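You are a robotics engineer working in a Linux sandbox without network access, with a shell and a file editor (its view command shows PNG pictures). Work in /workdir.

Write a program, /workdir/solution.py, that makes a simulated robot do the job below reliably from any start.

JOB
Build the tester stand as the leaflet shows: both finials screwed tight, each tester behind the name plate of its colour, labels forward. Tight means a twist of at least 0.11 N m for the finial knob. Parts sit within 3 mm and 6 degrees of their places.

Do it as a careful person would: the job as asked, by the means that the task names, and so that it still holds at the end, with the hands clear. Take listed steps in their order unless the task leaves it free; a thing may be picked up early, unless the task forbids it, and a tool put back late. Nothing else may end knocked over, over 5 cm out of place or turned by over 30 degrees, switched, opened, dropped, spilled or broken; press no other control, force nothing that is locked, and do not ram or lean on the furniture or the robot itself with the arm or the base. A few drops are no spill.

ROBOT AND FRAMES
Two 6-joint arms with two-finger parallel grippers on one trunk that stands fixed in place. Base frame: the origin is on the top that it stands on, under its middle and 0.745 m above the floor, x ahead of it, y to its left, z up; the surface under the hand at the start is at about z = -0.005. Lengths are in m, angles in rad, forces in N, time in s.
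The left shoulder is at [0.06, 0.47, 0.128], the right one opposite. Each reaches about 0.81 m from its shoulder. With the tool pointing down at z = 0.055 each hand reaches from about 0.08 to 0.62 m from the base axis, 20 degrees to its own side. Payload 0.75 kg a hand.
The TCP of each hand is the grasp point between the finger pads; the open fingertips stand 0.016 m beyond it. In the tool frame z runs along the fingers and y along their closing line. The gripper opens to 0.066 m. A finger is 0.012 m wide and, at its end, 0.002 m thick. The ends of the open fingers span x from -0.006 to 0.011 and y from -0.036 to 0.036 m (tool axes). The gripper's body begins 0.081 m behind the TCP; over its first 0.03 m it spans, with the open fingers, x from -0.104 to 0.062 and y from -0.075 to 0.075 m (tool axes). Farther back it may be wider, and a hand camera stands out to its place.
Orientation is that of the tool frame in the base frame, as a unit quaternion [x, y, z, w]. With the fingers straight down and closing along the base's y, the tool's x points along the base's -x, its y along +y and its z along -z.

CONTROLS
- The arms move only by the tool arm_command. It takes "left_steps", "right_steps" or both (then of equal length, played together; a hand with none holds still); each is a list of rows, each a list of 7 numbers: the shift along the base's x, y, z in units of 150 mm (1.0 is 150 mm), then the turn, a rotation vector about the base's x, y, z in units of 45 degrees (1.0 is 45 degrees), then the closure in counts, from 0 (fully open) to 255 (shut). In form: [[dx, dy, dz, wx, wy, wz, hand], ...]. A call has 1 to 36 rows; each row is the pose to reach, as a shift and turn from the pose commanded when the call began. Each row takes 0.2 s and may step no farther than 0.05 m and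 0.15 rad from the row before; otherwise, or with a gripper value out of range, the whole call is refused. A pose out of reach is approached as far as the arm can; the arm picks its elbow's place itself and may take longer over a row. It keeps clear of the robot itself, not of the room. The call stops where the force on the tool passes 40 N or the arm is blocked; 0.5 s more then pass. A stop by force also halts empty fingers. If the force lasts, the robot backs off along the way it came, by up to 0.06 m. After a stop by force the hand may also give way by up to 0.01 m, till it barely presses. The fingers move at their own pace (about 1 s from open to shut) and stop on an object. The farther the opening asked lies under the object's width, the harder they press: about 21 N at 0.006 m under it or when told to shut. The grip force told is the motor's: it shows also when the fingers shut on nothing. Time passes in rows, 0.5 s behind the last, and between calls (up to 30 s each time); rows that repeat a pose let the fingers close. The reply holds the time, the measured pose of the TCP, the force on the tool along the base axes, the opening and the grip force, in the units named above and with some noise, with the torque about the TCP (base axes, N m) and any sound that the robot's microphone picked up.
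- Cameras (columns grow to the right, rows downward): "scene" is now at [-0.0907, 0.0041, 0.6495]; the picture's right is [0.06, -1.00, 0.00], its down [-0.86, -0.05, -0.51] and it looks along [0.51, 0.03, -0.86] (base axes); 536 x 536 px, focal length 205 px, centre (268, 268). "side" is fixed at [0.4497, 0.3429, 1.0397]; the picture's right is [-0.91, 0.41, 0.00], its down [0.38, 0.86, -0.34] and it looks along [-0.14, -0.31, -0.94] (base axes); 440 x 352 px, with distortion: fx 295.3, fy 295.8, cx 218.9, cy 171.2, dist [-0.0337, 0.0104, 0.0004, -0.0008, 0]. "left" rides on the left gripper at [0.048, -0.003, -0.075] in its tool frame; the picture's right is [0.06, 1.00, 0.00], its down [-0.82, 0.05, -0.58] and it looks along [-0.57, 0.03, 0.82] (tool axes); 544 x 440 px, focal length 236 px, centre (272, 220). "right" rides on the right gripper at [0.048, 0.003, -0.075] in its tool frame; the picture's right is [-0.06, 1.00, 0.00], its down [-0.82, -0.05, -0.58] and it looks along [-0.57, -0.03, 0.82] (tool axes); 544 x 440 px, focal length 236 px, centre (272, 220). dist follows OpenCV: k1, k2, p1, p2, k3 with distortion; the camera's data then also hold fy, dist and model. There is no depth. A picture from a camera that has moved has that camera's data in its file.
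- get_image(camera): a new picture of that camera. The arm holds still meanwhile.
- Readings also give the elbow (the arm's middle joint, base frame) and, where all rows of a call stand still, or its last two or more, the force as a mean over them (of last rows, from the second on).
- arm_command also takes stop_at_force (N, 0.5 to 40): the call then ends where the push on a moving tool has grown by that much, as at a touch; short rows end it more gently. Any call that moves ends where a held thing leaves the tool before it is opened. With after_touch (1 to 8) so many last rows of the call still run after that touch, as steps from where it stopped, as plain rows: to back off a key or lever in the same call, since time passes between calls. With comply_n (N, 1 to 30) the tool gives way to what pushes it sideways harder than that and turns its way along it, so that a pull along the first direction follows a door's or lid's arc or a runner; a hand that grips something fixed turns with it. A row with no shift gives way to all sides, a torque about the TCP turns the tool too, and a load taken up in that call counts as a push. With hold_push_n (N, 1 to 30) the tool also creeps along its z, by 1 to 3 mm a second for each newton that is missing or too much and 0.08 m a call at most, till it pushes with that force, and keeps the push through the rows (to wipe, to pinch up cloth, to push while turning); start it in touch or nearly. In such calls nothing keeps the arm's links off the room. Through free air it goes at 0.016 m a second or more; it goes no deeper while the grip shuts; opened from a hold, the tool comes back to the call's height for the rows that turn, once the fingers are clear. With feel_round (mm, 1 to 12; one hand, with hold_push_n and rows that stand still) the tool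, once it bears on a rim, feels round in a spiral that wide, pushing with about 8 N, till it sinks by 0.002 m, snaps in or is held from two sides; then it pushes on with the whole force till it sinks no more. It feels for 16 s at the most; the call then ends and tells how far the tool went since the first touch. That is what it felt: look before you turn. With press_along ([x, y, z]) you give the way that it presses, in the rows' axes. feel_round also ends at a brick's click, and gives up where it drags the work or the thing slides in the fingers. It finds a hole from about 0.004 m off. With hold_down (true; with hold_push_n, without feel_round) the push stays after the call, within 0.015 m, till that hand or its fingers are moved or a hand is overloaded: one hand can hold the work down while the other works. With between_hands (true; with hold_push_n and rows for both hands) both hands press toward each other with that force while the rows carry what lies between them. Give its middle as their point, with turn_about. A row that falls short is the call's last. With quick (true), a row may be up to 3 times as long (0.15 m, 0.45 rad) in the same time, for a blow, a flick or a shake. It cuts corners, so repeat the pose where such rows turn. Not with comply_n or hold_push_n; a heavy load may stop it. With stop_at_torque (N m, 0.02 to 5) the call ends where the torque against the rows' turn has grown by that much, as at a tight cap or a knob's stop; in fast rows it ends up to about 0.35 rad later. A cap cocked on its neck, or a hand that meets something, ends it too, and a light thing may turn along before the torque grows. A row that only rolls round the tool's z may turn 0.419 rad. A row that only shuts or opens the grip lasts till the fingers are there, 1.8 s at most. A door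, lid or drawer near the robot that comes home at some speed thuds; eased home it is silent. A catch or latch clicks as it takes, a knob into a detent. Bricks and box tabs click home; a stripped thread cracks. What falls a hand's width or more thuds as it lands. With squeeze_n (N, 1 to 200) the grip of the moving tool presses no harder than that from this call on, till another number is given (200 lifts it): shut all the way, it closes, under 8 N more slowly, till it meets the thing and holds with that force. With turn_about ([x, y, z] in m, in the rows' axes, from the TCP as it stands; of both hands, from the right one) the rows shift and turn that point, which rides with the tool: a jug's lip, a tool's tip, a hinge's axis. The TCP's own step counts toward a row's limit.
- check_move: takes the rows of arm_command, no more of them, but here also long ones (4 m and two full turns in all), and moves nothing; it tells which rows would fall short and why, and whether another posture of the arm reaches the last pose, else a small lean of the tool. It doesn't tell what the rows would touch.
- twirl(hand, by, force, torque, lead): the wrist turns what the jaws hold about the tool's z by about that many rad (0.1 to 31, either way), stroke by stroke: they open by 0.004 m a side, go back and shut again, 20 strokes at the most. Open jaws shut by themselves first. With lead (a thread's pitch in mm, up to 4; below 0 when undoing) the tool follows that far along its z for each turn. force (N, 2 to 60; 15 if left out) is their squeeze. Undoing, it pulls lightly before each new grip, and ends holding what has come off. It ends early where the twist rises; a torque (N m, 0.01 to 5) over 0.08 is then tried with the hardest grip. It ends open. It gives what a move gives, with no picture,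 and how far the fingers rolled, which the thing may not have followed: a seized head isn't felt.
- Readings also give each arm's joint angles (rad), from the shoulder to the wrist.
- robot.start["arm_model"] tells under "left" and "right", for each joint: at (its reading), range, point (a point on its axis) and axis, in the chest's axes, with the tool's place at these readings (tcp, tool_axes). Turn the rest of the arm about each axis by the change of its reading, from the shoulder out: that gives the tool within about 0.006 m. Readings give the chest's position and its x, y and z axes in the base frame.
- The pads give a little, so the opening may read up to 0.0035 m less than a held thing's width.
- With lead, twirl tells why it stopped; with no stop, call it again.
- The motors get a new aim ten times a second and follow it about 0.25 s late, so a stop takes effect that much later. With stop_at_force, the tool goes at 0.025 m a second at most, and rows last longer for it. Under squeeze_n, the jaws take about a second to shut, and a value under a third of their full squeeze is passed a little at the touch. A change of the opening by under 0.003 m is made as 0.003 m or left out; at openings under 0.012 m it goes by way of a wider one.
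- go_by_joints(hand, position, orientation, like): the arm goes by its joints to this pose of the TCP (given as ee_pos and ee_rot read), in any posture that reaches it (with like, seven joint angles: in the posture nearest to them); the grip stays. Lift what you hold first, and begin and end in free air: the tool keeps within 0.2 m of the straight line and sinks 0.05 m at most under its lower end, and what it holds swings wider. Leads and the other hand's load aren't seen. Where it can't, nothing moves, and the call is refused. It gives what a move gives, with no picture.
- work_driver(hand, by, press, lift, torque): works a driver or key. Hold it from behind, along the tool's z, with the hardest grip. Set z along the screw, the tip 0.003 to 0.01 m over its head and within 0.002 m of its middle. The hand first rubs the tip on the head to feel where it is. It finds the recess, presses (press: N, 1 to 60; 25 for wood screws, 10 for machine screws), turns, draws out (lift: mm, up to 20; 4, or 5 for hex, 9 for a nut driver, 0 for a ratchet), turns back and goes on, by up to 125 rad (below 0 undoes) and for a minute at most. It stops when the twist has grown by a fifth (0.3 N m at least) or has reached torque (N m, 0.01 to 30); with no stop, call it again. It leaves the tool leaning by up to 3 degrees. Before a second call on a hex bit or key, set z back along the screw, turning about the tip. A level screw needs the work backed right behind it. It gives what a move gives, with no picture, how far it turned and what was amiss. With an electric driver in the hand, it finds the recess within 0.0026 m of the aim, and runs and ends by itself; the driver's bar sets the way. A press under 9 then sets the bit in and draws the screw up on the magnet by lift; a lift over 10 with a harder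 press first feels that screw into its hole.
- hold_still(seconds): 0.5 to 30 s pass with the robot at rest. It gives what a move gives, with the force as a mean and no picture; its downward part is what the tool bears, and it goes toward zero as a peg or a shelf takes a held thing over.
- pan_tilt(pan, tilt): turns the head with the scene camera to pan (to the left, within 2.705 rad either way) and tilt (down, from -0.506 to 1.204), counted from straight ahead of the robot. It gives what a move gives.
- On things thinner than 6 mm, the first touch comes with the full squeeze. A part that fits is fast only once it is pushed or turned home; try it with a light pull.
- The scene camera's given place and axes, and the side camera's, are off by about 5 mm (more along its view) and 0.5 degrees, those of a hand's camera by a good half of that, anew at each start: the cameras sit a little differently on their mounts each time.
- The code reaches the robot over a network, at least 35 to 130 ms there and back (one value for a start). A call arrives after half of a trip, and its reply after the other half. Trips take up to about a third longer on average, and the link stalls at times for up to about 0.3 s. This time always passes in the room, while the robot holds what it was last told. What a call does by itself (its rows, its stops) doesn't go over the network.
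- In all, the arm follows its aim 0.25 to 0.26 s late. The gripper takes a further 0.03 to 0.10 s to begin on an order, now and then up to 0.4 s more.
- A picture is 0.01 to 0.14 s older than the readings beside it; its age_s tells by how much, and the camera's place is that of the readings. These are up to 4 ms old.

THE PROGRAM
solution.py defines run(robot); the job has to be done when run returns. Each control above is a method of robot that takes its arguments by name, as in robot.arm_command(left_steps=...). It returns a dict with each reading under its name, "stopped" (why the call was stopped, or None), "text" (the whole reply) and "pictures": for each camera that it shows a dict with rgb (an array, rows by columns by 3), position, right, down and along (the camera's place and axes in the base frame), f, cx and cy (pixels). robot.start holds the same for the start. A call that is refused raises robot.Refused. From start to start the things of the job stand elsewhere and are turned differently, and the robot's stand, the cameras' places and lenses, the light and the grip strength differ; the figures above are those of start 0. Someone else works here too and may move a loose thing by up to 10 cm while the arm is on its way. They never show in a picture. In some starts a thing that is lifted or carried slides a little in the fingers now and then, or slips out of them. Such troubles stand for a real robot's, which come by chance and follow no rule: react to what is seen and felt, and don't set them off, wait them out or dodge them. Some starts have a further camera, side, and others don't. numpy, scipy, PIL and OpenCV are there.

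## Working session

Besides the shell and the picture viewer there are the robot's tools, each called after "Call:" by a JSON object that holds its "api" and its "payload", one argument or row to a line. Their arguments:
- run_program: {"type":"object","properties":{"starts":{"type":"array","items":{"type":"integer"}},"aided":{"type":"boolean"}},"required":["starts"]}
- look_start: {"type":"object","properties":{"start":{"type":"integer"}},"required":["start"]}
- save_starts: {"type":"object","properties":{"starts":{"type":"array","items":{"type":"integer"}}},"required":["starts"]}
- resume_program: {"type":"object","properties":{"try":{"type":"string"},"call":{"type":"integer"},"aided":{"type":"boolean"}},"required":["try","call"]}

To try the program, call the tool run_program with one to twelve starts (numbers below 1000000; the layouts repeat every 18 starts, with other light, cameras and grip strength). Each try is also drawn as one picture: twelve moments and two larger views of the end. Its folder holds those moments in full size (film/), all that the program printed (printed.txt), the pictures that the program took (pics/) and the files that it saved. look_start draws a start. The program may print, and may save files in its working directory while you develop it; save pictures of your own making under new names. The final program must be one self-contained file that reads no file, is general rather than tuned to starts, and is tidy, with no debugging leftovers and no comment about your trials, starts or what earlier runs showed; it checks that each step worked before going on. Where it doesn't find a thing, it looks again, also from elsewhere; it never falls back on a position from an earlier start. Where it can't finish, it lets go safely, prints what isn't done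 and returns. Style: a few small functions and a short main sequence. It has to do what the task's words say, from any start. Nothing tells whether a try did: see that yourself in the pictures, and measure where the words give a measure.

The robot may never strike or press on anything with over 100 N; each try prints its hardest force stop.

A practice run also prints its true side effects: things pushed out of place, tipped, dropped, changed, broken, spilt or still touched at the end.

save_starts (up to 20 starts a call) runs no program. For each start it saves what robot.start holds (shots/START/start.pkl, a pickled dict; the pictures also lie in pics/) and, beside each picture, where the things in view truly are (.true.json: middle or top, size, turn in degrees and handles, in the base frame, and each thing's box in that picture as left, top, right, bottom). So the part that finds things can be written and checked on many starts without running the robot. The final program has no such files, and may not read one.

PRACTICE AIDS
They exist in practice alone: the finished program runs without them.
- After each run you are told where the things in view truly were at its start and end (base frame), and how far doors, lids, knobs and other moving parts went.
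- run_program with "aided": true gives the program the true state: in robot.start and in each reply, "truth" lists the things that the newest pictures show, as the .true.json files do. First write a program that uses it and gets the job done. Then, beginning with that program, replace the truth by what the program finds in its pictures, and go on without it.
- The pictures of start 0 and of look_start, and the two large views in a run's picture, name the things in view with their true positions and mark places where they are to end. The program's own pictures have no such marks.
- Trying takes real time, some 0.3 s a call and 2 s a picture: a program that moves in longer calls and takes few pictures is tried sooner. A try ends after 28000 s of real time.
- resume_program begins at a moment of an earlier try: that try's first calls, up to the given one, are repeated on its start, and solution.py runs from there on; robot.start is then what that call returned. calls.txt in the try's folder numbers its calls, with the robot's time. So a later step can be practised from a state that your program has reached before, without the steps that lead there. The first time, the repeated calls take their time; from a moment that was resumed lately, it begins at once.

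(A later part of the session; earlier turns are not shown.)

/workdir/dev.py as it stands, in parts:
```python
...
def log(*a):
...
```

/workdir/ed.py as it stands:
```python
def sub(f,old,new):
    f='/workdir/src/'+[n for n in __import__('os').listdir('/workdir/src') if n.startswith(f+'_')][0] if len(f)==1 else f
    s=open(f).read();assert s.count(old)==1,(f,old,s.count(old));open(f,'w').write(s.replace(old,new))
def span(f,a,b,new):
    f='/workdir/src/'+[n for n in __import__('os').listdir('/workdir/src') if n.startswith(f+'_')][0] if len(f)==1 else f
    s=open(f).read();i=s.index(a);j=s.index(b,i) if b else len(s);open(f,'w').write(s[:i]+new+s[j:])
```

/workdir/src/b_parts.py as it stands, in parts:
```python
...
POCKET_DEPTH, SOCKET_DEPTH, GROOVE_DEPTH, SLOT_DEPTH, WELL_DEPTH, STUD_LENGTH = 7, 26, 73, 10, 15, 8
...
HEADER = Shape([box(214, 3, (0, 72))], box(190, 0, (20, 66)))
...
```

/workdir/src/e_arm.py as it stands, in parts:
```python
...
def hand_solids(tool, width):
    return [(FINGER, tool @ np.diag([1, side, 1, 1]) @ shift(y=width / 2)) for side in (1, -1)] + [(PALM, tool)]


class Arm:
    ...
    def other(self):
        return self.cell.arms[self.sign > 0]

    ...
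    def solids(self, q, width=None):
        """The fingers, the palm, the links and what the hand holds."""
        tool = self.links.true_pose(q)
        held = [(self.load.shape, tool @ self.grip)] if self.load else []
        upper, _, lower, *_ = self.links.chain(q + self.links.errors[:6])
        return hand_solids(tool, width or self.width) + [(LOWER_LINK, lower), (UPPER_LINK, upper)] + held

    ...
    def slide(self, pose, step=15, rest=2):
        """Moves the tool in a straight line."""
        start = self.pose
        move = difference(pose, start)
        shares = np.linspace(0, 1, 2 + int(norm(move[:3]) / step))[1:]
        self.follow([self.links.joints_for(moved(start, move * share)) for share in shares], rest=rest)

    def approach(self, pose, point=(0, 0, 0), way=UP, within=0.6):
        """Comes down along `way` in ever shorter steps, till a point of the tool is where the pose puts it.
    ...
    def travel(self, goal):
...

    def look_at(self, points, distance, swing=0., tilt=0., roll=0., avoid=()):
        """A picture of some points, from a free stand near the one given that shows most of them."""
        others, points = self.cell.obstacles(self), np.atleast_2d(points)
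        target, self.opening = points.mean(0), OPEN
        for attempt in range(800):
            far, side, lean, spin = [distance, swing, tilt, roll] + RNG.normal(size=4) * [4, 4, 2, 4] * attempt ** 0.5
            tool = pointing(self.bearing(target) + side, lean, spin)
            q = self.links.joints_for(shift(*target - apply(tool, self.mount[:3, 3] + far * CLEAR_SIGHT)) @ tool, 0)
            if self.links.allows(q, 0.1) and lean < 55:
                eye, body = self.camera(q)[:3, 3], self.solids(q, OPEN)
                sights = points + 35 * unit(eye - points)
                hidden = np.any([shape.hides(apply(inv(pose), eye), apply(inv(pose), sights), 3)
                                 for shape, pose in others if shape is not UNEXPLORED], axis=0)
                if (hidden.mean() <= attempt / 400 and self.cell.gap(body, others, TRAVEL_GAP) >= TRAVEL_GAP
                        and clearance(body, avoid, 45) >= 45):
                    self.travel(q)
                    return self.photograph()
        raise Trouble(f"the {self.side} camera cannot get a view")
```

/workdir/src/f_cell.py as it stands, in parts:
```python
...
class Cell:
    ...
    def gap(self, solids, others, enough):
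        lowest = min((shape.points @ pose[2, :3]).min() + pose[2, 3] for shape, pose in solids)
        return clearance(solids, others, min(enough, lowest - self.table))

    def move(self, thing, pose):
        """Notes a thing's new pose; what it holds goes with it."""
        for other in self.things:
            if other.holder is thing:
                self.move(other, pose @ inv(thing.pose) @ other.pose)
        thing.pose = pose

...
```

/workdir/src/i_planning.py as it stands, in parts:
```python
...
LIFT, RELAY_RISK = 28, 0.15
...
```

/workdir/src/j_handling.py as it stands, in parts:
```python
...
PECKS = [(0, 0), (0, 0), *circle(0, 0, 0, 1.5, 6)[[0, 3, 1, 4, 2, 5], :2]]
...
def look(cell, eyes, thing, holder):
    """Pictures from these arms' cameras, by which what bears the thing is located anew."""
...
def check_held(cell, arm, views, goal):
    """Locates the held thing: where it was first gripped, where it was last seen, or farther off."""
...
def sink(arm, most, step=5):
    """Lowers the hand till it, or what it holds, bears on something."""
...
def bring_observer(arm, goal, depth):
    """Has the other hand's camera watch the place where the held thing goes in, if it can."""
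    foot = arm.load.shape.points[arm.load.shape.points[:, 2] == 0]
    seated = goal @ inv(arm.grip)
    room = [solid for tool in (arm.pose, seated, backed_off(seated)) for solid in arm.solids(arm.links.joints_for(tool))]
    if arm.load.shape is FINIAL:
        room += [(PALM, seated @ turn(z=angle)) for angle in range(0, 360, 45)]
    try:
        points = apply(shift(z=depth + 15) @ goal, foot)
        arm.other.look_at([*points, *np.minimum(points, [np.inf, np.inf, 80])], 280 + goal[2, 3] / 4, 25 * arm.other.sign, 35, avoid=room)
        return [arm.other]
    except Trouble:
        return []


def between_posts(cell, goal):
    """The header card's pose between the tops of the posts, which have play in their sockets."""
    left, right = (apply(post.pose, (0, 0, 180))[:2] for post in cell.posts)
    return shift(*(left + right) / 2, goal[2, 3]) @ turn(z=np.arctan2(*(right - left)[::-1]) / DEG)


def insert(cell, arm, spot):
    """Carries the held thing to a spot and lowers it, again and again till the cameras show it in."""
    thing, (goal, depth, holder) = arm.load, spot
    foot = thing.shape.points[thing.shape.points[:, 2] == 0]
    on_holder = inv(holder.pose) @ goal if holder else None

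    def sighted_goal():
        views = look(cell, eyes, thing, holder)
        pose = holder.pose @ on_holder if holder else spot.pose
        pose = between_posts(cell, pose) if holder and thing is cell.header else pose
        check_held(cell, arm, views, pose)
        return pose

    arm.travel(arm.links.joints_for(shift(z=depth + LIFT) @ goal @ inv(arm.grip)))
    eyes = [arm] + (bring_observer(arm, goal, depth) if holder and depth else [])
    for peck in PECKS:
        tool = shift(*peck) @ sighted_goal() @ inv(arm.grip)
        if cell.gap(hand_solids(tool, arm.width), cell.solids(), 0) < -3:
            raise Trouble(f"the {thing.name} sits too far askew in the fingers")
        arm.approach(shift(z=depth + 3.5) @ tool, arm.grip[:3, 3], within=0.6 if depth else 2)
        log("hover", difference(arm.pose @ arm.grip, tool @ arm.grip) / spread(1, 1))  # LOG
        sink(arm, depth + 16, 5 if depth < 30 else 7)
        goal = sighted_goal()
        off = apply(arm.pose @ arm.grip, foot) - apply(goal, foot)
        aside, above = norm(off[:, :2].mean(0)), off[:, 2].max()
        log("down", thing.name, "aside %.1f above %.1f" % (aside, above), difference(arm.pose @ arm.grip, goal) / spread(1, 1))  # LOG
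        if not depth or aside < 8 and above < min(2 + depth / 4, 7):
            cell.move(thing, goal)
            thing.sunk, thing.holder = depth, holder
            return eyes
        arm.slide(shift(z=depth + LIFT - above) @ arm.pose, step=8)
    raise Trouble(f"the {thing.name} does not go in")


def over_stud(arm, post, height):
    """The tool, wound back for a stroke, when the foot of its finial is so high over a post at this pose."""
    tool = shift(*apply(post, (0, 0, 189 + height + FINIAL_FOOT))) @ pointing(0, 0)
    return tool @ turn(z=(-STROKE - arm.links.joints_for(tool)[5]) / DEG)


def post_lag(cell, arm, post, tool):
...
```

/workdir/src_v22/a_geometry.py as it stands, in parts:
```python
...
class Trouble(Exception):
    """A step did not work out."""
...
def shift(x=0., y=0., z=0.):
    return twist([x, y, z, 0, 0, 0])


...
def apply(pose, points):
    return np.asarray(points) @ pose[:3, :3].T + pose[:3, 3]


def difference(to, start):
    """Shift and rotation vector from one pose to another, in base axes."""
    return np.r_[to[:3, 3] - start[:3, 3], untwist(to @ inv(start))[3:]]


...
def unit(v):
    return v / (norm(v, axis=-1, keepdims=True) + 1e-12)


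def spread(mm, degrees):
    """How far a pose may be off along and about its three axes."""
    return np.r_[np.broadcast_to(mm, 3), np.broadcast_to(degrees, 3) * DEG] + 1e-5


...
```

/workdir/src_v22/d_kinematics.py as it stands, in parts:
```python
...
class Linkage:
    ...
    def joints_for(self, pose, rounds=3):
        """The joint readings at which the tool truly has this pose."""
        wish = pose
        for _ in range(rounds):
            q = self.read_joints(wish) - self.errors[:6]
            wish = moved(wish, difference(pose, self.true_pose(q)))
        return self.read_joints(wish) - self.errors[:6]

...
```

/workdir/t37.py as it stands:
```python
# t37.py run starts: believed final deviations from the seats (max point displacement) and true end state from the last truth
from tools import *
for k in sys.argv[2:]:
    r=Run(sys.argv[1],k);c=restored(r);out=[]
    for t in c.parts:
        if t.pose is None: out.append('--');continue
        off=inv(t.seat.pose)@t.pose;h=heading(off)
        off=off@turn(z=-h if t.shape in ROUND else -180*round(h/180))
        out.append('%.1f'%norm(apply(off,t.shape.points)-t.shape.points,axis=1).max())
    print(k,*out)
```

```bash
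cd /workdir && cat src/i_planning.py; cat tools.py t43.py x_drop.py; ls; ls tries 2>/dev/null | tail -5
```

```text
# ---------------------------------------------------------------- choosing a grip

SYMMETRY = {FINIAL: 1, CUP: 1, POST: 180}  # degrees
Move = namedtuple("Move", "risk arm grip spot")


class Grip:
    """The tool's pose on a part. Grips of one kind are the same but for the part's symmetry."""

    def __init__(self, shape, point, azimuth, tilt, width, cost, beyond=0):
        self.pose = shift(*point) @ pointing(azimuth, tilt) @ shift(z=-beyond)
        self.tilt, self.width, self.cost = tilt, width, cost
        self.kind = (point, tilt, width, azimuth % SYMMETRY.get(shape, 360))


def grips(shape, points, azimuths, tilts, width, cost=0., beyond=0):
    """Grips at the given points; the first point and the first tilt are the best."""
    found = [Grip(shape, point, azimuth, tilt, width, cost + 2 * points.index(point) + abs(tilt - tilts[0]) / 8, beyond)
             for point, azimuth, tilt in product(points, azimuths, tilts)]
    return [grip for grip in found if PALM.distance(apply(inv(grip.pose), shape.points)).min() > 8]


ACROSS, ALONG, ALL_ROUND = (0, 180), (90, 270), range(0, 360, 15)
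SLANTS = [55, 65, -55, -65]  # tilts at which a thing can be taken lying and set down standing
FACING_LABEL_EDGE = [90 + side * angle for side in (1, -1) for angle in (30, 45, 60, 75, 90)]
GRIPS = {
    PLINTH: grips(PLINTH, [(0, -12.5, 28)], ACROSS, [-10], 18, beyond=14),
    RISER: grips(RISER, [(0, 0, 27), (0, 0, 37)], ACROSS, [0, 20, -20, 35], 56)
    + grips(RISER, [(0, -17.8, 40)], ACROSS, [0, 15, -20], 20.4, cost=8),
    POST: grips(POST, [(0, 0, 150), (0, 0, 172)], ACROSS, [15, 0, 30, 40, 50, 65, -20, -35, -50], 22)
    + grips(POST, [(0, 0, 150), (0, 0, 172)], ALONG, [15, 0, 30, 50, 65, -30], 18, cost=2)
    + grips(POST, [(0, 0, 115)], ACROSS, SLANTS, 22, cost=10, beyond=12)
    + grips(POST, [(0, 0, 115)], ALONG, SLANTS, 18, cost=10, beyond=12),
    HEADER: grips(HEADER, [(0, 0, 62), (-35, 0, 62), (-70, 0, 62), (35, 0, 62)], ACROSS, [0, 15, 30, -15, -30], 3),
    PLATE: grips(PLATE, [(0, 0, 22)], ALONG, [15, 0, 30, -15, -30], 40, beyond=8)
    + grips(PLATE, [(0, 0, 22)], ACROSS, [0, 20, 35, -20], 3, cost=8, beyond=8)
    + grips(PLATE, [(0, 0, 22)], ALONG, [60, 70, 50], 40, cost=10, beyond=14.5),
    FINIAL: grips(FINIAL, [(0, 0, 10), (0, 0, 13)], ALL_ROUND[::2], [0, 25, -25, 50, -40], 24, beyond=9)
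    + grips(FINIAL, [(0, 0, 8)], ALL_ROUND[::2], [180, 140, 230, 160, 205], 24, beyond=9)
    + grips(FINIAL, [(0, 0, 8)], ACROSS, [90], 24, beyond=9),
    TESTER: grips(TESTER, [(0, 0, 46)], FACING_LABEL_EDGE, [25, 10, 40, 0, 55, 70], 30, beyond=5)
    + grips(TESTER, [(0, 0, 73)], FACING_LABEL_EDGE, [15, 5, 30], 18, cost=3, beyond=11),
    CUP: grips(CUP, [(0, 0, 42)], ALL_ROUND, [25, 10, 40, 55, 70, -5, -20, -35, -50], 30, beyond=5)
    + grips(CUP, [(0, 0, 32)], ACROSS, [90, 80, 100, 115, 135], 30, beyond=5)
    + grips(CUP, [(0, 0, 32)], ACROSS, [-90, -80, -65, -100, -115], 30, beyond=5)}
LIFT, RELAY_RISK = 28, 0.15


def way_out(tool):
    return unit(UP - tool[:3, 2])


def backed_off(tool, by=55):
    return shift(*by * way_out(tool)) @ tool


def risk(cell, arm, thing, grip, spot):
    """How cramped it is for the arm to take the thing from a spot or leave it there; infinite if it can't."""
    tool = spot.pose @ grip.pose
    if tool[2, 2] > -0.3 or abs(tool[2, 1]) > 0.2:
        return np.inf
    stands = [arm.links.joints_for(at, 0) for at in (shift(z=8) @ tool, backed_off(tool), shift(z=spot.depth + LIFT) @ tool)]
    if not all(arm.links.allows(q, margin) for q, margin in zip(stands, (0.1, 0.05, 0.05))):
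        return np.inf
    others, width, room = cell.solids(thing), min(grip.width + 14, OPEN), 16
    if cell.gap(hand_solids(tool, width), others, 1) < 1:
        return np.inf
    for q, opening in zip(stands, (width, OPEN, grip.width)):
        room = cell.gap(arm.solids(q, opening), others, room)
    at_ease = sum(arm.links.allows(q, margin) for q in stands for margin in (0.13, 0.2))
    crowded = 20 - clearance(hand_solids(tool, width), cell.body, 20)
    failures = sum(side is arm and norm(difference(tool, failed)[3:]) < 0.4 for side, failed in thing.failed_grips)
    return np.exp((grip.cost + 2 * crowded + 8 * failures - room - at_ease) / 6) if room > 4 else np.inf


def ways(cell, thing, spot, wanted=None):
    """The best move at a spot for each (arm, kind of grip), or for those wanted."""
    best, screwing = {}, spot.holder in cell.posts
    taken_as = CUP if thing.shape is TESTER and not is_upright(thing.pose) else thing.shape
    points = apply(spot.pose, thing.shape.points)
    seen_too_low = surface_height(cell, points.mean(0)[None], thing)[0] - points[:, 2].min()
    judged = spot if spot.depth else spot._replace(pose=shift(z=np.clip(seen_too_low, 0, 8)) @ spot.pose)
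    for arm, grip in product(cell.arms, GRIPS[taken_as]):
        if (wanted is None or (arm, grip.kind) in wanted) and not (screwing and grip.tilt):
            value = risk(cell, arm, thing, grip, judged)
            if value < best.get((arm, grip.kind), [np.inf])[0]:
                best[arm, grip.kind] = Move(value, arm, grip, spot)
    return best


def free_places(cell, thing, rounds):
    """The roomiest places on the table that suit the right hand, both hands, and the left hand."""
    places = grid((220, 440), 10) + (260, 0, cell.table)
    room = np.min([shape.distance(apply(inv(pose), places + 8 * UP)) for shape, pose in cell.solids(thing)], axis=0)
    left, right = (abs(norm((places - arm.links.shoulder)[:, :2], axis=1) - 310) for arm in cell.arms)
    for strain in ([right] * 3 + [np.maximum(left, right)] * 2 + [left]) * rounds:
        best = places[np.argmax(np.minimum(room, 70) + 3 * np.minimum(room, 30) - strain / 4)]
        room[norm(places - best, axis=1) < 60] = -99
        yield best


def resting_spots(cell, thing, rounds=1):
    """Free spots at which a thing can be put down, to be taken anew or by the other hand."""
    on_table = [(place, None) for place in free_places(cell, thing, rounds)]
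    on_plinth = [(apply(cell.plinth.pose, (x, -30, 32)), cell.plinth) for x in (-110, -37.5, 37.5, 110)]
    upright = [turn(z=angle) for angle in range(0, SYMMETRY.get(thing.shape, 360), 60)]
    choices = list(product(on_table + on_plinth * (thing.shape in (*ROUND, POST)), upright))
    if not is_upright(thing.pose):
        choices += product(on_table, attitudes(thing.shape, 45)[1])
    spots = [Spot(shift(*at) @ resting(thing.shape, pose), 0, holder) for (at, holder), pose in choices]
    if thing.shape is TESTER and is_upright(thing.pose):
        spots += [Spot(thing.pose @ pose, thing.sunk, thing.holder) for pose in upright[1:]]
    if thing.shape in (PLATE, HEADER):
        spots = slots(cell, thing) + [other.seat for other in cell.plates if other.shape is thing.shape]
        spots += [spot._replace(pose=spot.pose @ turn(z=180)) for spot in spots if not is_upright(thing.pose)]
    for spot in spots:
        floor = apply(spot.pose, thing.shape.points)[:, 2].min() + spot.depth + 3
        higher = [(shape, pose) for shape, pose in cell.solids(thing) if apply(pose, shape.points)[:, 2].max() > floor]
        if clearance([(thing.shape, spot.pose)], higher, 10) >= 10:
            yield spot


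def plan(cell, thing, goal):
    """The next move towards the goal, by way of resting spots where the straight one is cramped; None if there is none."""
    def best(moves):
        return min([(move.risk + onward[key].risk, i) for i, (key, move) in enumerate(moves.items()) if key in onward],
                   default=(np.inf, 0))

    taking, onward = ways(cell, thing, thing.spot), ways(cell, thing, goal)
    log("plan", thing.name, len(taking), len(onward), round(best(taking)[0], 2))  # LOG
    for rounds, bearable in ((1, 3 * RELAY_RISK), (3, 20)):
        if best(taking)[0] > bearable and taking and onward and thing.shape is not PLINTH:
            for moves in [ways(cell, thing, spot) for spot in resting_spots(cell, thing, rounds)] * 2:
                rest = best(moves)[0] + RELAY_RISK
                for key, move in moves.items():
                    if move.risk + rest < onward.get(key, [np.inf])[0]:
                        onward[key] = move._replace(risk=move.risk + rest)
    value, index = best(taking)
    if value == np.inf:
        return None
    key, (_, arm, grip, _) = list(taking.items())[index]
    spot = onward[key].spot
    log("move", arm.side, key[1], round(taking[key].risk, 2), round(value, 2), spot.pose[:3, 3], spot.pose[2, 2].round(1))  # LOG
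    return Move(value, arm, grip, spot._replace(pose=spot.pose @ onward[key].grip.pose @ inv(grip.pose)))


def waiting_spot(cell, finial):
    """Where a finial has to stand for a hand to take it once the posts are up; None if it can stay."""
    def later_risk(spot):
        return min([move.risk + screwing[key].risk for key, move in ways(cell, finial, spot, screwing).items()] + [99])

    risk_now = min([move.risk for move in ways(cell, finial, finial.spot).values()] + [99])
    now = {part: part.pose for part in (cell.riser, *cell.posts, cell.header)}
    for part in now:
        part.pose = part.seat.pose
    screwing = ways(cell, finial, finial.seat)
    best = min((spot for spot in resting_spots(cell, finial) if is_upright(spot.pose)), key=later_risk)
    gain = later_risk(finial.spot) - later_risk(best)
    for part in now:
        part.pose = now[part]
    return best if gain > risk_now + 3 * RELAY_RISK else None


def plinth_slide(cell):
    """The free slide and turn of the plinth that best brings its posts within reach; None if none is worth it."""
    def strain(by):
        tops = apply(moved(start, by), [post.at for post in cell.posts])[:, :2]
        reach = cdist(tops, [arm.links.shoulder[:2] for arm in cell.arms])
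        too_near = max(0, 165 - cdist(tops, [(-40, 0)]).min())
        off_middle = abs(start[:2, 3] + by[:2] - (225, 0)).sum()
        too_far = max(425, *reach.min(1), reach[:, 0].min()) - 425
        return too_far * (1 + too_far / 30) + 4 * too_near + 0.5 * off_middle + 0.3 * abs(by[5]) / DEG

    def room(by):
        plinth = [(PLINTH, moved(start, by))]
        return min(clearance(plinth, others, 8), clearance(plinth, [solid for solid in others if solid[0] in ROUND], 24) / 3)

    start, others, stay = cell.plinth.pose, cell.solids(cell.plinth), np.zeros(6)
    slides = [np.r_[by, 0, 0, angle * DEG] for by, angle in product(grid((96, 80), 4) * [2, 1, 1], range(-90, 91, 6))]
    least, worth = min(room(stay) - 1, 7), 0.8 * strain(stay) - 12
    for value, by in sorted(zip(map(strain, slides), slides), key=lambda entry: entry[0]):
        if value < worth and room(by) >= 8 and all(room(by * share) >= least for share in np.linspace(0.9, 0.1, 9)):
            log("plinth slide", by / spread(1, 1), round(value), round(worth))  # LOG
            return by
    return None
import glob,pickle,sys
exec(''.join(open(f).read() for f in sorted(glob.glob('/workdir/src/[a-y]_*.py'))))
np.set_printoptions(precision=2,suppress=True,linewidth=150)
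def draw(view,items,scale=1,crop=None,flip=True):
    im=view.rgb[:,:,::-1].clip(0,255).astype('u1');im=cv2.resize(im,None,fx=scale,fy=scale,interpolation=cv2.INTER_CUBIC);allp=[]
    for k,(sh,po,*scr) in enumerate(items):
        o=Outline(view,sh,po,po,scr[0] if scr else ())
        for u in o.pixels: cv2.circle(im,tuple(np.rint((u+.5)*scale-.5).astype(int).tolist()),1,[(0,0,255),(0,255,0),(255,255,0)][k%3],-1)
        allp.append(view.project(apply(po,sh.middle)))
    if crop:
        c=np.clip(allp[0]*scale,crop/2,np.array(im.shape[1::-1])-crop/2).astype(int);im=im[c[1]-crop//2:c[1]+crop//2,c[0]-crop//2:c[0]+crop//2]
    return np.ascontiguousarray(im[::-1,::-1] if flip else im)
def sheet(ims,cols,out='/workdir/v/a.png'):
    ims=[i for i in ims if i is not None];H=max(i.shape[0] for i in ims);W=max(i.shape[1] for i in ims)
    ims=[cv2.copyMakeBorder(i,0,H-i.shape[0],0,W-i.shape[1],0) for i in ims]
    while len(ims)%cols: ims.append(ims[0]*0)
    cv2.imwrite(out,np.vstack([np.hstack(ims[i:i+cols]) for i in range(0,len(ims),cols)]))
def campose(c):
    T=np.eye(4);T[:3,:3]=Rotation.from_matrix(np.c_[c['right'],c['down'],c['along']]).as_matrix();T[:3,3]=np.array(c['position'])*1000;return T
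def eepose(r,s):
    T=np.eye(4);T[:3,:3]=Rotation.from_quat(r[s+'_ee_rot']).as_matrix();T[:3,3]=np.array(r[s+'_ee_pos'])*1000;return T
def tri(obs):
    A=np.zeros((3,3));b=np.zeros(3)
    for v,uv in obs:
        d=unit(v.pose[:3,:3]@np.r_[(np.array(uv)-v.centre)/v.focal,1]);M=np.eye(3)-np.outer(d,d);A+=M;b+=M@v.pose[:3,3]
    return np.linalg.solve(A,b)
def onplane(v,uv,z):
    d=v.pose[:3,:3]@np.r_[(np.array(uv)-v.centre)/v.focal,1];return v.pose[:3,3]+d*(z-v.pose[2,3])/d[2]

import json,os
class Run:
    def __init__(s,n=None,k='*'):
        s.dir=sorted(glob.glob('/workdir/runs/*'))[-1] if n is None else glob.glob('/workdir/runs/%03d_start%s'%(int(n),k))[0]
        s.__dict__.update(pickle.load(open(s.dir+'/log.pkl','rb')));s.k=int(s.dir.split('start')[1]);s.cache={}
        fs=sorted((int(os.path.basename(f).split('_')[0]),f) for f in glob.glob(s.dir+'/pics/*.png'));ns=[i+1 for i,c in enumerate(s.calls) if c['name']=='get_image']
        s.files=dict(zip(ns[::-1],[f for _,f in fs][::-1]))
        s.links=[Linkage((60,y,128)) for y in(470,-470)]
        for l,e in zip(s.links,s.errors): l.errors=e
    def view(s,n,cal=False):
        e=[v for v in s.views if v['n']==n][0];f=s.files[n]
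        v=View(dict(e['pic'],rgb=cv2.imread(f)[:,:,::-1]),e['pose'],[(eval(a),p) for a,p in e['screens']]);v.n=n;v.side=f.split('_')[-1][:-4]
        if v.side!='scene':
            i=v.side=='right';k=s.links[i];v.q=k.read_joints(campose(e['pic'])@inv(s.mounts[i]));v.tool=k.true_pose(v.q)
            if cal:
                p=v.tool@s.mounts[i]@twist(k.errors[-6:]);v.screens=[(a,p@inv(v.pose)@b) for a,b in v.screens];v.pose=p
        return v
    def truth(s,n=None):
        return s.calls[n-1]['r']['truth'] if n else json.load(open(glob.glob(f'/workdir/shots/{s.k%18}/pics/*scene.true.json')[0]))['things']
    def showfit(s,i,scale=1,crop=None,nv=3):
        f=s.fits[i];out=[]
        for n,p in f['views'][:nv]:
            v=s.view(n);v.screens=[(a,p@inv(v.pose)@b) for a,b in v.screens];v.pose=p
            out.append(label(draw(v,[(eval(f['shape']),f['pose'],[(eval(a),b) for a,b in f['screens']])],scale,crop,v.side!='scene'),f"fit{i} pic{n} q{f['quality']:.2f}"))
        return out
    def pic(s,n,scale=1):
        f=s.files[n];im=cv2.imread(f)
        if 'scene' not in f and 'side' not in f: im=im[::-1,::-1]
        return label(cv2.resize(im,None,fx=scale,fy=scale,interpolation=cv2.INTER_AREA if scale<1 else cv2.INTER_CUBIC),f.split('/')[-1][:-4])
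def label(im,t):
    im=np.ascontiguousarray(im);cv2.putText(im,str(t),(4,14),0,.45,(0,255,255),1);return im
def fake_cell(r):
    class R: start=r.start
    c=Cell(R)
    for a,e in zip(c.arms,r.errors): a.links.errors=e.copy()
    return c
def surveyed(n,k):
    r=Run(n,k);c=fake_cell(r);S=[];V=[]
    for f in r.fits:
        if f['who']=='sight_plinth':
            m,p=f['views'][0];v=r.view(m);v.arm=c.arms[v.side=='right'];V.append(v)
            if f['count']>120 and f['quality']>.45:
                g=Fit(PLINTH,f['pose'],[v],spread(8,3.5),frame=v.pose);c.plinth.pose=shift(*g.pose[:3,3])@turn(z=heading(g.pose))
                S.append((v,inv(g.pose)@v.pose,np.linalg.cholesky(inv(9*inv(g.information)+np.diag(spread(.3,.06)**2))).T))
    calibrate(c,S)
    for v in V: v.correct(v.arm.camera(v.q))
    o=r.view(r.views[0]['n']);f=Fit(PLINTH,c.plinth.pose,[o],spread(8,.7),frame=o.pose);o.correct(c.plinth.pose@inv(f.pose)@o.pose)
    c.table=c.plinth.pose[2,3]
    return r,c,o,V
LINK=LOWER_LINK
for _f in('a','b'):
    if os.path.exists(f'/workdir/v/{_f}.png'): os.remove(f'/workdir/v/{_f}.png')

def furnished(n,k):
    r,c,o,V=surveyed(n,k)
    for sh,ar,re in((LEAFLET,(530,0),(120,150)),(MATS['left'],(330,270),(130,130)),(MATS['right'],(330,-290),(130,130))):
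        f=find_large(sh,o,(*ar,c.table),re,range(-116,-63,2));g=Fit(sh,f.pose,V,spread([4,4,0],[0,0,1]),c.solids());c.scenery.append((sh,g.pose))
    return r,c,o,V
def tpose(t): return shift(*np.r_[t['centre'][:2],t['foot_top_z'][0]]*1000)@turn(z=t['yaw'])
def log(*a): pass
def restored(r,things=None,scenery=None,n=None):
    c=fake_cell(r);c.readings=dict([k for k in r.calls[:n] if 'left_ee_pos' in k['r']][-1]['r'])
    c.scenery=[(eval(a),p) for a,p in scenery or r.scenery]
    for t,(nm,sh,p,*x) in zip(c.things,things or r.things):
        t.pose=p
        if x: t.sunk=x[0]
    c.table=c.plinth.pose[2,3]
    for a in c.arms: a.trim()
    return c
def zoom(r,n,p,half=30,size=280,items=()):
    """crop of picture n about world point p (half-width in mm)"""
    v=r.view(n);fs=[q for f in r.fits for m,q in f['views'] if m==n]
    if fs: v.correct(fs[-1])
    p=np.array(p,float);u=v.project(p[None])[0];s=size/2/(half*v.focal/apply(inv(v.pose),p)[2])
    if s<0 or not((u>0).all() and (u<v.size).all()): return None
    M=np.array([[-s,0,size/2+s*u[0]],[0,-s,size/2+s*u[1]]]);im=cv2.warpAffine(cv2.imread(r.files[n]),M,(size,size),flags=cv2.INTER_CUBIC)
    im=(255*(im/255.)**.75).astype('u1')
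    for k,(sh,po) in enumerate(items):
        for w in Outline(v,sh,po,po,()).pixels: cv2.circle(im,tuple(np.rint(M@np.r_[w,1]).astype(int).tolist()),1,[(0,0,255),(0,255,0),(255,255,0)][k%3],-1)
    return label(im,f'{r.k}:{n}')
def lastfit(r,n,shape): return [f for f in r.fits if f['n']<=n and f['shape']==shape][-1]['pose']
def fitviews(r,f):
    out=[]
    for n,p in f['views']:
        v=r.view(n);v.correct(p);out.append(v)
    return out,[(eval(a),b) for a,b in f['screens']]
from tools import *
import re
ims=[]
for d in sorted(glob.glob('runs/02[234]*')):
    if not os.path.exists(d+'/log.pkl'): continue
    r=Run(int(d[5:8]),d.split('start')[1]);L=open(d+'/log.txt').read().split('\n');o=[];on=False
    for l in L:
        l=re.sub(r' +',' ',l).replace('[ ','[').replace(' ]',']')
        if 'HELD header' in l:
            n=int(l[1:l.index(']')]);on=True;o.append('t'+l.split('tilt ')[1].replace('yaw err ','').replace('err ',''))
            if len(o)==1:
                P=[f for f in r.fits if f['n']==n and f['shape']=='POST'];pl=[f for f in r.fits if f['n']==n and 'PLINTH' in f['shape']][0]['pose']
                o.append('posts'+str(np.round([apply(inv(pl)@f['pose'],(0,0,180))[:2]-(x,70) for f,x in zip(P,(-112,112))],1).ravel().tolist()))
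                f=[f for f in r.fits if f['n']==n and f['shape']=='HEADER'][0]
                o.append('eye'+str(apply(inv(f['pose']),f['views'][-1][1][:3,3]).astype(int).tolist()))
                if r.k in(33,48,36,40): ims+=[zoom(r,v,apply(f['pose'],(0,0,10)),150,330,[(HEADER,f['pose'])]+[(POST,p['pose']) for p in P]) for v,_ in f['views']]
        elif on and 'down header' in l: o.append('above'+l.split('above')[1].split('[')[0])
    print(r.k,*o)
sheet(ims,4)

# ================= experiment: let things fall on purpose, to practise the recovery
import sys as _s
_DR = {}
_cmd = Arm.command
def _command(self, aims, **o):
    c = self.cell
    if 'list' not in _DR:
        g = np.random.default_rng(int(abs(sum(c.robot.start['pictures']['scene']['position'])) * 1e6)); _DR['g'] = g
        p, t = g.permutation(5), g.permutation(5)
        _DR['list'] = {c.plates[p[0]]: 'transfer', c.plates[p[1]]: 'travel', c.testers[t[0]]: 'travel', c.testers[t[1]]: 'travel', c.posts[g.integers(2)]: ('transfer', 'travel')[g.integers(2)]}
    mode = _DR['list'].get(self.load); up = [_s._getframe(i).f_code.co_name for i in (1, 2, 3)]
    if mode and (up[1:] == ['slide', 'transfer'] if mode == 'transfer' else up[1] == 'travel'):
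        del _DR['list'][self.load]
        _cmd(self, aims[:_DR['g'].integers(4, 8) if mode == 'transfer' else _DR['g'].integers(1, max(2, len(aims) // 2))])
        log('DROPPING', self.load.name, mode, (self.pose @ self.grip)[:3, 3])
        with suppress(Trouble): self.set_fingers(self.width + 7)
        self.opening = 0
        raise Trouble('dropped ' + self.load.name)
    return _cmd(self, aims, **o)
Arm.command = _command
__pycache__
build.sh
cal1.pkl
dev.py
ed.py
kin.py
lay.py
lg.sh
lib0.py
meas.py
meas2.py
meas3.py
meas4.py
meas5.py
meas6.py
mont.py
montage.py
o1.txt
o2.txt
pics
resume.py
runs
shots
smoke.py
solution.py
src
src_v1
src_v22
start0
t1.py
t10.py
t11.py
t12.py
t13.py
t14.py
t15.py
t16.py
t17.py
t18.py
t19.py
t2.py
t20.py
t21.py
t22.py
t23.py
t24.py
t25.py
t26.py
t27.py
t28.py
t29.py
t3.py
t30.py
t31.py
t32.py
t33.py
t34.py
t35.py
t36.py
t37.py
t38.py
t39.py
t4.py
t40.py
t41.py
t42.py
t43.py
t5.py
t6.py
t7.py
t8.py
t9.py
tools.py
twirl.txt
v
x_ctl.py
x_drop.py
x_noise.py
x_noise2.py
x_screw.py
```

```bash
cd /workdir && python3 t37.py 24 33 48 | cut -c1-220; grep -n "header" runs/024_start48/log.txt | grep -v "^.*colour 0.0" | cut -c1-150 | sed 's/  */ /g' | head -40; cat t35.py t42.py
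```

```text
33 0.0 2.0 2.1 274.1 0.9 1.0 1.2 1.5 177.1 2.7 1.6 -- 1.5 2.1 1.3 1.3 1.5
48 0.0 1.9 2.6 623.8 1.2 2.8 2.0 1.7 1.6 0.7 1.4 2.4 1.7 2.6 2.1 2.0 2.3
28:[53] header card colour 0.98 q 0.82 score 0.82 4 [390.54 308.01 -2.04] 1.0
30:[53] header card colour 0.13 q 0.06 score 0.02 6 [257.09 44.71 114.99] 1.0
32:[53] header card colour 0.98 q 0.82 score 0.82 4 [390.36 308.03 -2.07] 1.0
506:[232] header card colour 0.97 q 0.78 score 0.78 4 [390.3 307.88 -2.1 ] 1.0
658:[271] plan header card 40 40 0.06
661:[274] header card colour 0.80 q 0.76 score 0.76 1 [390.67 307.96 -2.07] 1.0
662:[274] SEEN header card | header card [370.4 2.1 24. ] tilt 0 err [ 0.6 1.2 -0.2] yaw err 0.9
664:[280] gripped header card 2.0 [-0.27 1.12 0.85 0.15 -0.06 0.14]
669:[286] HELD header card | header card [ -2.6 66.6 244. ] tilt 0 err [-2.5 0.8 -0.5] yaw err -0.3
688:[310] HELD header card | header card [ 12.6 70.1 133. ] tilt 46 err [ -9.9 0.4 -11.7] yaw err 1.1
689:[310] down header card aside 0.7 above -20.4 [ -0.65 0.03 -20.7 0.2 0.72 0.52]
695:[315] header card colour 0.75 q 0.73 score 0.73 1 [159.66 14.32 116.42] 1.0
696:[315] SEEN header card | header card [ 11.2 70.5 119. ] tilt 48 err [-8.3 -0.8 23. ] yaw err 0.7
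940:[662] header card colour 0.50 q 0.26 score 0.26 3 [160.84 13.48 116.06] 1.0
942:[667] header card colour 0.30 q 0.23 score 0.20 2 [158.51 15.53 115.83] 1.0
943:[667] INSPECTED header card False
975:[667] STOCK lost ['header card', 'blue plate']
977:[667] header card colour 0.30 q 0.40 score 0.35 6 [387.27 307.91 -2.5 ] 1.0
979:[667] header card colour 0.48 q 0.23 score 0.23 5 [160.11 10.59 116.05] 1.0
981:[667] header card colour 0.29 q 0.41 score 0.34 6 [386.34 308.42 -2.61] 1.0
997:[672] header card colour 0.12 q 0.42 score 0.14 2 [384.89 308.93 -2.85] 1.0
998:[672] INSPECTED header card False
1000:[672] header card colour 0.31 q 0.42 score 0.36 6 [387.58 308.84 -2.3 ] 1.0
1002:[672] header card colour 0.48 q 0.23 score 0.23 5 [160.49 10.39 116.07] 1.0
1004:[672] header card colour 0.31 q 0.41 score 0.37 6 [387.25 309.32 -2.51] 1.0
1007:[677] INSPECTED header card False
1009:[677] header card colour 0.26 q 0.39 score 0.29 6 [388.07 308.73 -2.4 ] 1.0
1011:[677] header card colour 0.48 q 0.23 score 0.23 5 [160.15 10.57 116.07] 1.0
1013:[677] header card colour 0.91 q 0.60 score 0.60 1 [ 623.51 -220.2 -4.83] 0.0
1015:[677] header card colour 0.55 q 0.37 score 0.37 6 [235.01 -0.48 56.58] 0.01
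1017:[677] header card colour 0.39 q 0.48 score 0.48 6 [606.52 384.83 -5.71] 0.06
1019:[677] header card colour 0.24 q 0.23 score 0.16 4 [ 39.01 193.81 -4.92] -0.01
1021:[677] header card colour 0.91 q 0.61 score 0.61 1 [ 623.46 -220.12 -5.02] 0.01
1023:[677] header card colour 0.91 q 0.59 score 0.59 1 [ 616.82 -148.59 -4.8 ] 0.0
1025:[682] header card colour 0.48 q 0.72 score 0.72 2 [ 623.96 -220.44 -5.04] 0.03
1027:[682] header card colour 0.60 q 0.71 score 0.71 2 [ 616.72 -149.06 -3.65] -0.01
1028:[682] INSPECTED header card True
1030:[682] plan header card 0 37 inf
1031:[682] TROUBLE no hand can bring the header card to its place ['<module>', 'run', 'run', 'assemble', 'bring']
1040:[716] header card colour 0.91 q 0.65 score 0.65 1 [ 623.71 -219.96 -5.15] 0.03
# t35.py run start from to name...: truth of things over calls
from tools import *
r=Run(*sys.argv[1:3]);last=None
for n in range(int(sys.argv[3]),int(sys.argv[4])+1):
    T=r.calls[n-1]['r'].get('truth')
    if T and r.calls[n-1]['name']=='get_image':
        s=' '.join('%s%s y%.0f t%.0f'%(t['name'].split()[-1][:6],(np.array(t['centre'])*1000).round().astype(int).tolist(),t['yaw'],t['tilt']) for t in T if any(x in t['name'] for x in sys.argv[5:]))
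        if s!=last and s: print(n,s)
        last=s or last
# t42.py run start:from:to:SHAPE:half[:max] ...: views of the confirm fits
from tools import *
ims=[]
for a in sys.argv[2:]:
    k,n,m,sh,half,*mx=a.split(':');r=Run(sys.argv[1],k)
    for f in [f for f in r.fits if int(n)<=f['n']<=int(m) and f['shape']==sh][:int((mx+[2])[0])]:
        for v,_ in f['views'][:3]:
            z=zoom(r,v,apply(f['pose'],eval(sh).middle),int(half),250,[(eval(sh),f['pose'])])
            if z is not None: ims.append(label(z,'              q%.2f'%f['quality']))
sheet(ims,5)
```

```bash
cd /workdir && OMP_NUM_THREADS=1 python3 t43.py | cut -c1-170; sed -n 665,690p runs/024_start48/log.txt | sed 's/  */ /g' | cut -c1-140
```

```text
19 t1 [-1.7 2.2 0.1] -0.2 posts[-1.0, 1.0, -0.2, 0.1] eye[163, -181, 98] t0 [-1.9 1.1 0.8] -0.1 above 0.7 
20 t1 [1.4 0.3 -0.3] 0.1 posts[-0.8, 0.9, -0.4, 0.6] eye[102, -216, 115] t1 [1.5 0.7 0.3] -0.3 above -0.3 
22 t1 [-0.4 -0.6 -0.6] -0.5 posts[-0.9, 0.5, 0.1, 0.3] eye[149, -239, 23] t0 [-1.2 0.3 -0.6] -0.2 above -0.4 
23 t1 [0.8 -0.1 0.9] -0.2 posts[-0.0, 1.1, -0.1, 1.0] eye[186, -175, 99] t0 [0.6 0.3 1.2] -0.0 above 2.2 
24 t2 [0.8 1.2 0.1] -0.3 posts[0.1, 0.6, 0.4, 0.6] eye[128, 249, 28] t1 [-0.5 1.3 0.2] -0.4 above -0.7 
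26 t0 [0.5 0.6 0.3] -0.2 posts[0.2, 0.1, -0.5, 0.5] eye[139, -196, 103] t1 [0.4 0.5 1.5] -0.1 above 1.0 
28 t0 [0.2 -0.1 -0.7] 0.7 posts[0.4, -1.0, -1.0, -0.3] eye[102, -221, 105] t1 [0.2 -0.3 0.8] -0.2 above 0.4 
30 t1 [0.8 1.6 -0.4] -0.0 posts[0.0, 1.3, 0.2, 0.5] eye[-146, -269, 97] t0 [1.4 1.1 -0.6] 0.1 above -1.3 
18 t1 [-0.8 0.5 1.2] -0.1 posts[1.1, -1.3, -0.9, 0.3] eye[-185, 144, 120] t0 [0.5 -0. 1.1] -0.5 above 0.2 
21 t0 [-1.2 1. 0.1] -0.0 posts[-2.3, 0.2, -0.8, 0.4] eye[212, -142, 107] t0 [0.3 0.3 -1.2] -0.3 above -0.5 
25 t1 [0.3 -0.9 0.3] 0.1 posts[-0.4, -0.7, -0.9, -0.4] eye[109, -220, 98] t1 [0.4 -0.8 1.] 0.0 above 0.1 
27 t0 [2.3 -0.7 0.5] -0.2 posts[-0.1, 0.4, -0.0, -0.9] eye[129, -210, 105] t1 [-1.4 -0.4 1.7] 0.1 above 1.1 
29 t1 [-1.5 0.6 0.] -0.5 posts[-1.1, -0.1, -0.2, -0.1] eye[126, -213, 106] t0 [0.4 -0.9 1.1] 0.1 above 0.1 
31 t1 [0.2 0.6 0.4] 0.0 posts[0.2, 0.5, -0.1, 1.3] eye[152, -203, 99] t0 [-0.2 0.5 0.4] 0.1 above -0.2 
32 t1 [-2.1 -0.3 2.] 0.5 posts[-0.7, 1.3, -2.1, 0.2] eye[-183, -164, 95] t0 [-0.1 -0.4 2.2] 0.7 above 1.6 
34 t1 [-0.8 1. -1.2] 0.2 posts[-0.7, 0.3, -0.4, -0.1] eye[212, -149, 95] t0 [-0.6 0.3 -1.9] 0.4 above -1.5 
35 t0 [1.3 0.4 0.5] -0.9 posts[-0.4, 0.3, -0.4, 1.3] eye[137, -203, 101] t0 [2. 0.4 0.8] -0.9 above 0.5 
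33 t0 [0.3 0.6 0.3] -0.6 posts[0.9, 2.4, 0.6, -0.4] eye[-7, 293, 87] t42 [9. 1.2 -6.8] -2.1 above -8.4 
36 t1 [-1.3 0.2 0.8] 0.1 posts[0.4, -2.0, 1.0, -0.9] eye[-203, 195, 61] t1 [-0.5 0. 0.5] -0.7 above -0.0 
37 t0 [-1.1 0.1 -0.1] 0.8 posts[-0.2, 0.1, -0.9, 0.6] eye[161, -189, 104] t0 [-0.1 -0.3 0.2] -0.1 above -0.4 
38 t0 [-0. 0.2 -0.3] 0.3 posts[-1.8, 1.2, -0.2, 0.3] eye[137, -211, 103] t0 [0.7 -0.3 0.7] -0.2 above -0.1 
40 t0 [-0.5 -0.4 0.9] 0.6 posts[-1.6, 1.2, -0.1, 0.4] eye[116, -214, 128] t1 [-0.1 -0.5 1.5] -0.2 above 1.2 
42 t1 [1.6 0.7 0.8] 0.2 posts[0.9, 0.7, -0.1, -0.0] eye[153, 233, 74] t1 [-0.2 0.8 1.] -0.2 above 0.4 
45 t0 [-0.6 -1.3 0.1] 0.4 posts[0.4, 0.0, -0.3, 0.0] eye[136, -210, 110] t1 [0.7 -0.6 1.8] 0.0 above 1.3 
48 t0 [-2.5 0.8 -0.5] -0.3 posts[1.8, -0.4, 0.9, 0.6] eye[-272, 122, 15] t46 [-9.9 0.4 -11.7] 1.1 above -20.4 
[286] fit 364 refit PLINTH_AND_RISER q 0.81 n 266 moved [-0.35 0.44 1.76 -0. -0. 0.04]
[286] fit 365 refit PLINTH_AND_RISER q 0.74 n 266 moved [ 1.11 -1.07 0.05 -0.08 -0.18 -0.06]
[286] fit 366 refit POST q 0.66 n 241 moved [ 0.01 0.25 -0. -0.11 0.23 -0. ]
[286] fit 367 refit POST q 0.64 n 153 moved [-0.12 0.16 -0. -0.14 0.07 -0. ]
[286] HELD header card | header card [ -2.6 66.6 244. ] tilt 0 err [-2.5 0.8 -0.5] yaw err -0.3
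[294] hover [ 1.52 1.28 73.31 0.5 -0.04 0.14]
[295] sink 7 [ 0.6 -0.1 -6.3] [1.1, -10.6, 6.7]
[296] sink 14 [ -0.4 -1.2 -12.9] [3.1, -11.3, 7.1]
[297] sink 21 [ -1.2 -2.3 -21. ] [0.3, -11.3, 6.8]
[298] sink 28 [ -1.9 -2.1 -28.5] [0.6, -11.5, 6.3]
[299] sink 35 [ -1.9 -2.3 -34.5] [0.1, -11.0, 5.4]
[300] sink 42 [ -2.2 -2.3 -41.8] [-0.2, -12.1, 5.1]
[301] sink 49 [ -3. -2. -48.4] [1.1, -11.1, 5.1]
[302] sink 56 [ -2.9 -1.5 -56.7] [0.1, -10.9, 4.9]
[303] sink 63 [ -1.9 -1.2 -62.9] [0.7, -8.7, 3.1]
[304] sink 70 [ -1.7 -0.6 -70.3] [0.8, -7.6, 4.0]
[305] sink 77 [ -1.3 -0.7 -76.7] [1.4, -10.2, 4.1]
[306] sink 84 [ -1.4 -1. -82.9] [1.1, -7.5, 4.7]
[307] sink 91 [ -1. -0.4 -90.4] [1.0, -5.9, 1.6]
[310] fit 371 refit PLINTH_AND_RISER q 0.82 n 159 moved [ 0.53 -0.01 -1.42 0. 0. 0.07]
[310] fit 372 refit PLINTH_AND_RISER q 0.68 n 230 moved [ 1.1 -0.88 1.16 -0.04 -0.25 -0.07]
[310] fit 373 refit POST q 0.69 n 241 moved [-0.06 0.3 -0. -0.13 0.27 -0. ]
[310] fit 374 refit POST q 0.48 n 181 moved [ 0.23 -0.07 0. -0.74 -0.02 -0. ]
[310] HELD header card | header card [ 12.6 70.1 133. ] tilt 46 err [ -9.9 0.4 -11.7] yaw err 1.1
[310] down header card aside 0.7 above -20.4 [ -0.65 0.03 -20.7 0.2 0.72 0.52]
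[315] fit 378 refit PLINTH_AND_RISER q 0.81 n 272 moved [ 0.14 -0.02 -0.02 -0. 0. 0.1 ]
```

```bash
cd /workdir && cat resume.py; cat > /tmp/e1.py <<'EOF'
from ed import *
span('j','def insert(cell','def over_stud','''def insert(cell, arm, spot):
    """Carries the held thing to a spot and lowers it, again and again till the cameras show it in."""
    thing, (goal, depth, holder) = arm.load, spot
    foot = thing.shape.points[thing.shape.points[:, 2] == 0]
    on_holder = inv(holder.pose) @ goal if holder else None

    def sight():
        """Locates the goal and the thing anew; gives how far aside and how high its foot is."""
        nonlocal goal
        views = look(cell, eyes, thing, holder)
        goal = holder.pose @ on_holder if holder else goal
        goal = between_posts(cell, goal) if depth == GROOVE_DEPTH else goal
        check_held(cell, arm, views, goal)
        off = apply(arm.pose @ arm.grip, foot) - apply(goal, foot)
        log("sight", thing.name, "aside %.1f above %.1f" % (norm(off[:, :2].mean(0)), off[:, 2].max()), difference(arm.pose @ arm.grip, goal) / spread(1, 1))  # LOG
        return norm(off[:, :2].mean(0)), abs(off[:, 2]).max()

    def sinks_under(height, by):
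        sink(arm, by)
        aside, above = sight()
        return not depth or aside < 8 and above < height

    # The header card swivels in the fingers where a corner catches, so its entry is checked first.
    stages = [(depth - 5.5, 15)] * (depth == GROOVE_DEPTH) + [(min(2 + depth / 4, 7), depth + 16)]
    arm.travel(arm.links.joints_for(shift(z=depth + LIFT) @ goal @ inv(arm.grip)))
    eyes = [arm] + (bring_observer(arm, goal, depth) if holder and depth else [])
    for peck in PECKS:
        sight()
        tool = shift(*peck) @ goal @ inv(arm.grip)
        if cell.gap(hand_solids(tool, arm.width), cell.solids(), 0) < -3:
            raise Trouble(f"the {thing.name} sits too far askew in the fingers")
        arm.approach(shift(z=depth + 3.5) @ tool, arm.grip[:3, 3], within=0.6 if depth else 2)
        log("hover", difference(arm.pose @ arm.grip, tool @ arm.grip) / spread(1, 1))  # LOG
        if all(sinks_under(*stage) for stage in stages):
            cell.move(thing, goal)
            thing.sunk, thing.holder = depth, holder
            return eyes
        lowest = apply(arm.pose @ arm.grip, foot)[:, 2].min()
        arm.slide(shift(z=goal[2, 3] + depth + LIFT - lowest) @ arm.pose, step=8)
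    raise Trouble(f"the {thing.name} does not go in")


''')
sub('j','''        arm.other.look_at([*points, *np.minimum(points, [np.inf, np.inf, 80])], 280 + goal[2, 3] / 4, 25 * arm.other.sign, 35, avoid=room)
''','''        arm.other.look_at([*points, *np.minimum(points, [np.inf, np.inf, 80])], 280 + goal[2, 3] / 4, 25 * arm.other.sign, 35,
                          avoid=room, face=goal[:3, 1] if arm.load.shape is HEADER else None)
''')
sub('e','roll=0., avoid=()):','roll=0., avoid=(), face=None):')
sub('e','''                if (hidden.mean() <= attempt / 400''','''                hidden |= face is not None and abs(unit(eye - target) @ face) < 0.5
                if (hidden.mean() <= attempt / 400''')
EOF
PYTHONPATH=/workdir python3 /tmp/e1.py; grep -n "STATE\|header" runs/024_start33/log.txt | grep -v colour | cut -c1-120 | head -8; grep -A16 "HELD header" runs/024_start33/log.txt | head -8 | sed 's/  */ /g'
```

```text
# resume.py RUN START CALL [extra.py]: appends the logged state at CALL (a STATE point) to solution.py, for resume_program
import sys,pickle,base64,zlib
from tools import *
r=Run(sys.argv[1],sys.argv[2]);n=int(sys.argv[3]);st=[s for s in r.states if s[0]<=n][-1];print('state at',st[0],st[1])
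if hasattr(r,'whites'): W=r.whites
else:
    W=[]
    for s in('left','right'):
        T=[(r.view(f['views'][0][0]),f['pose']) for f in r.fits if f['who']=='sight_plinth' and f['quality']>.55 and s in r.files[f['views'][0][0]]][:5]
        W.append(np.percentile(np.vstack([sample(v.rgb,v.project(apply(p,[grid((120,80),10)+[0,0,32]])))[0] for v,p in T]),60,axis=0).astype('f4'))
if int(sys.argv[1])>19: A=[a for a,_ in r.calls[n]['aims']]
else:
    A=[]
    for s,K in zip(('left','right'),r.links):
        C=K.read_pose(K.read_joints(eepose(r.start,s))+USUAL_SAG)
        for c in r.calls[:n]:
            w=c['args'].get(s+'_steps')
            if w: C=eepose(c['r'],s) if c['r']['stopped'] else moved(C,np.array(w[-1][:6])*np.repeat([150,np.pi/4],3))
        A.append(K.read_joints(C))
L=lambda x:None if x is None else np.asarray(x).tolist()
D=dict(aims=[L(a) for a in A],errors=[L(e) for e in r.errors],mounts=[L(m) for m in r.mounts],whites=[L(w) for w in W],scenery=[(a,L(p)) for a,p in r.survey[1]],table=float(r.survey[0][0][2][2,3]),things=[(L(p),*x) for p,*x in st[2]])
open('solution.py','a').write('''
_R = %r
_ri = _Robot.__init__
def _r(s, r):
    _ri(s, r); p = dict(position=[0,0,0], right=[1,0,0], down=[0,1,0], along=[0,0,1])
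    s.start = dict(r.hold_still(seconds=0.5), pictures=dict(left=p, right=p)); _L['st'] = r.get_image(camera='scene').get('truth')
_Robot.__init__ = _r
def survey(c):
    for a, e, m, w in zip(c.arms, _R['errors'], _R['mounts'], _R['whites']): a.links.errors, a.mount, a.white = np.array(e), np.array(m), np.array(w, 'f4')
    for a, q in zip(c.arms, _R['aims']): a.aim = np.array(q); a.trim()
    c.scenery, c.table = [(eval(a), np.array(p)) for a, p in _R['scenery']], _R['table']
    for t, (p, t.sunk, h, t.is_tight) in zip(c.things, _R['things']): t.pose, t.holder = None if p is None else np.array(p), None if h is None else c.things[h]
    log('SURVEY', c)
'''%D+(open(sys.argv[4]).read() if len(sys.argv)>4 else ''))
822:[331] plan header card 40 38 0.06
826:[335] SEEN header card | header card [ 124.  -327.1   24. ] tilt 0 err [-1.2 -0.4  0.2] yaw err 0.5
828:[342] gripped header card 1.9 [ 0.52  0.08 -0.52  0.34 -0.06 -0.07]
833:[348] HELD header card | header card [ -4.2  68.7 243. ] tilt 0 err [0.3 0.6 0.3] yaw err -0.6
852:[369] HELD header card | header card [ -5.4  72.7 137. ] tilt 42 err [ 9.   1.2 -6.8] yaw err -2.1
853:[369] down header card aside 7.2 above -8.4 [ -6.75   2.58 -11.74   1.39   1.17  -1.8 ]
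860:[374] SEEN header card | header card [ -5.4  72.7 118. ] tilt 47 err [ 4.9 -0.8 23.9] yaw err -0.6
1217:[809] INSPECTED header card False
[348] HELD header card | header card [ -4.2 68.7 243. ] tilt 0 err [0.3 0.6 0.3] yaw err -0.6
[353] hover [-0.41 -0.16 76.86 -0.49 -0.17 -0.19]
[354] sink 7 [-0.3 -0.1 -4.8] [2.9, -9.6, 6.4]
[355] sink 14 [-0.3 0.3 -8.1] [2.0, -7.3, 5.8]
[356] sink 21 [ -0.8 -0.1 -14.1] [1.9, -6.8, 7.0]
[357] sink 28 [ -1.1 1. -22.2] [1.4, -7.8, 5.9]
[358] sink 35 [ -1.8 0.7 -31.3] [-1.1, -0.9, 5.6]
[359] sink 42 [ -1.7 -0.3 -39. ] [0.0, 1.0, 6.0]
```

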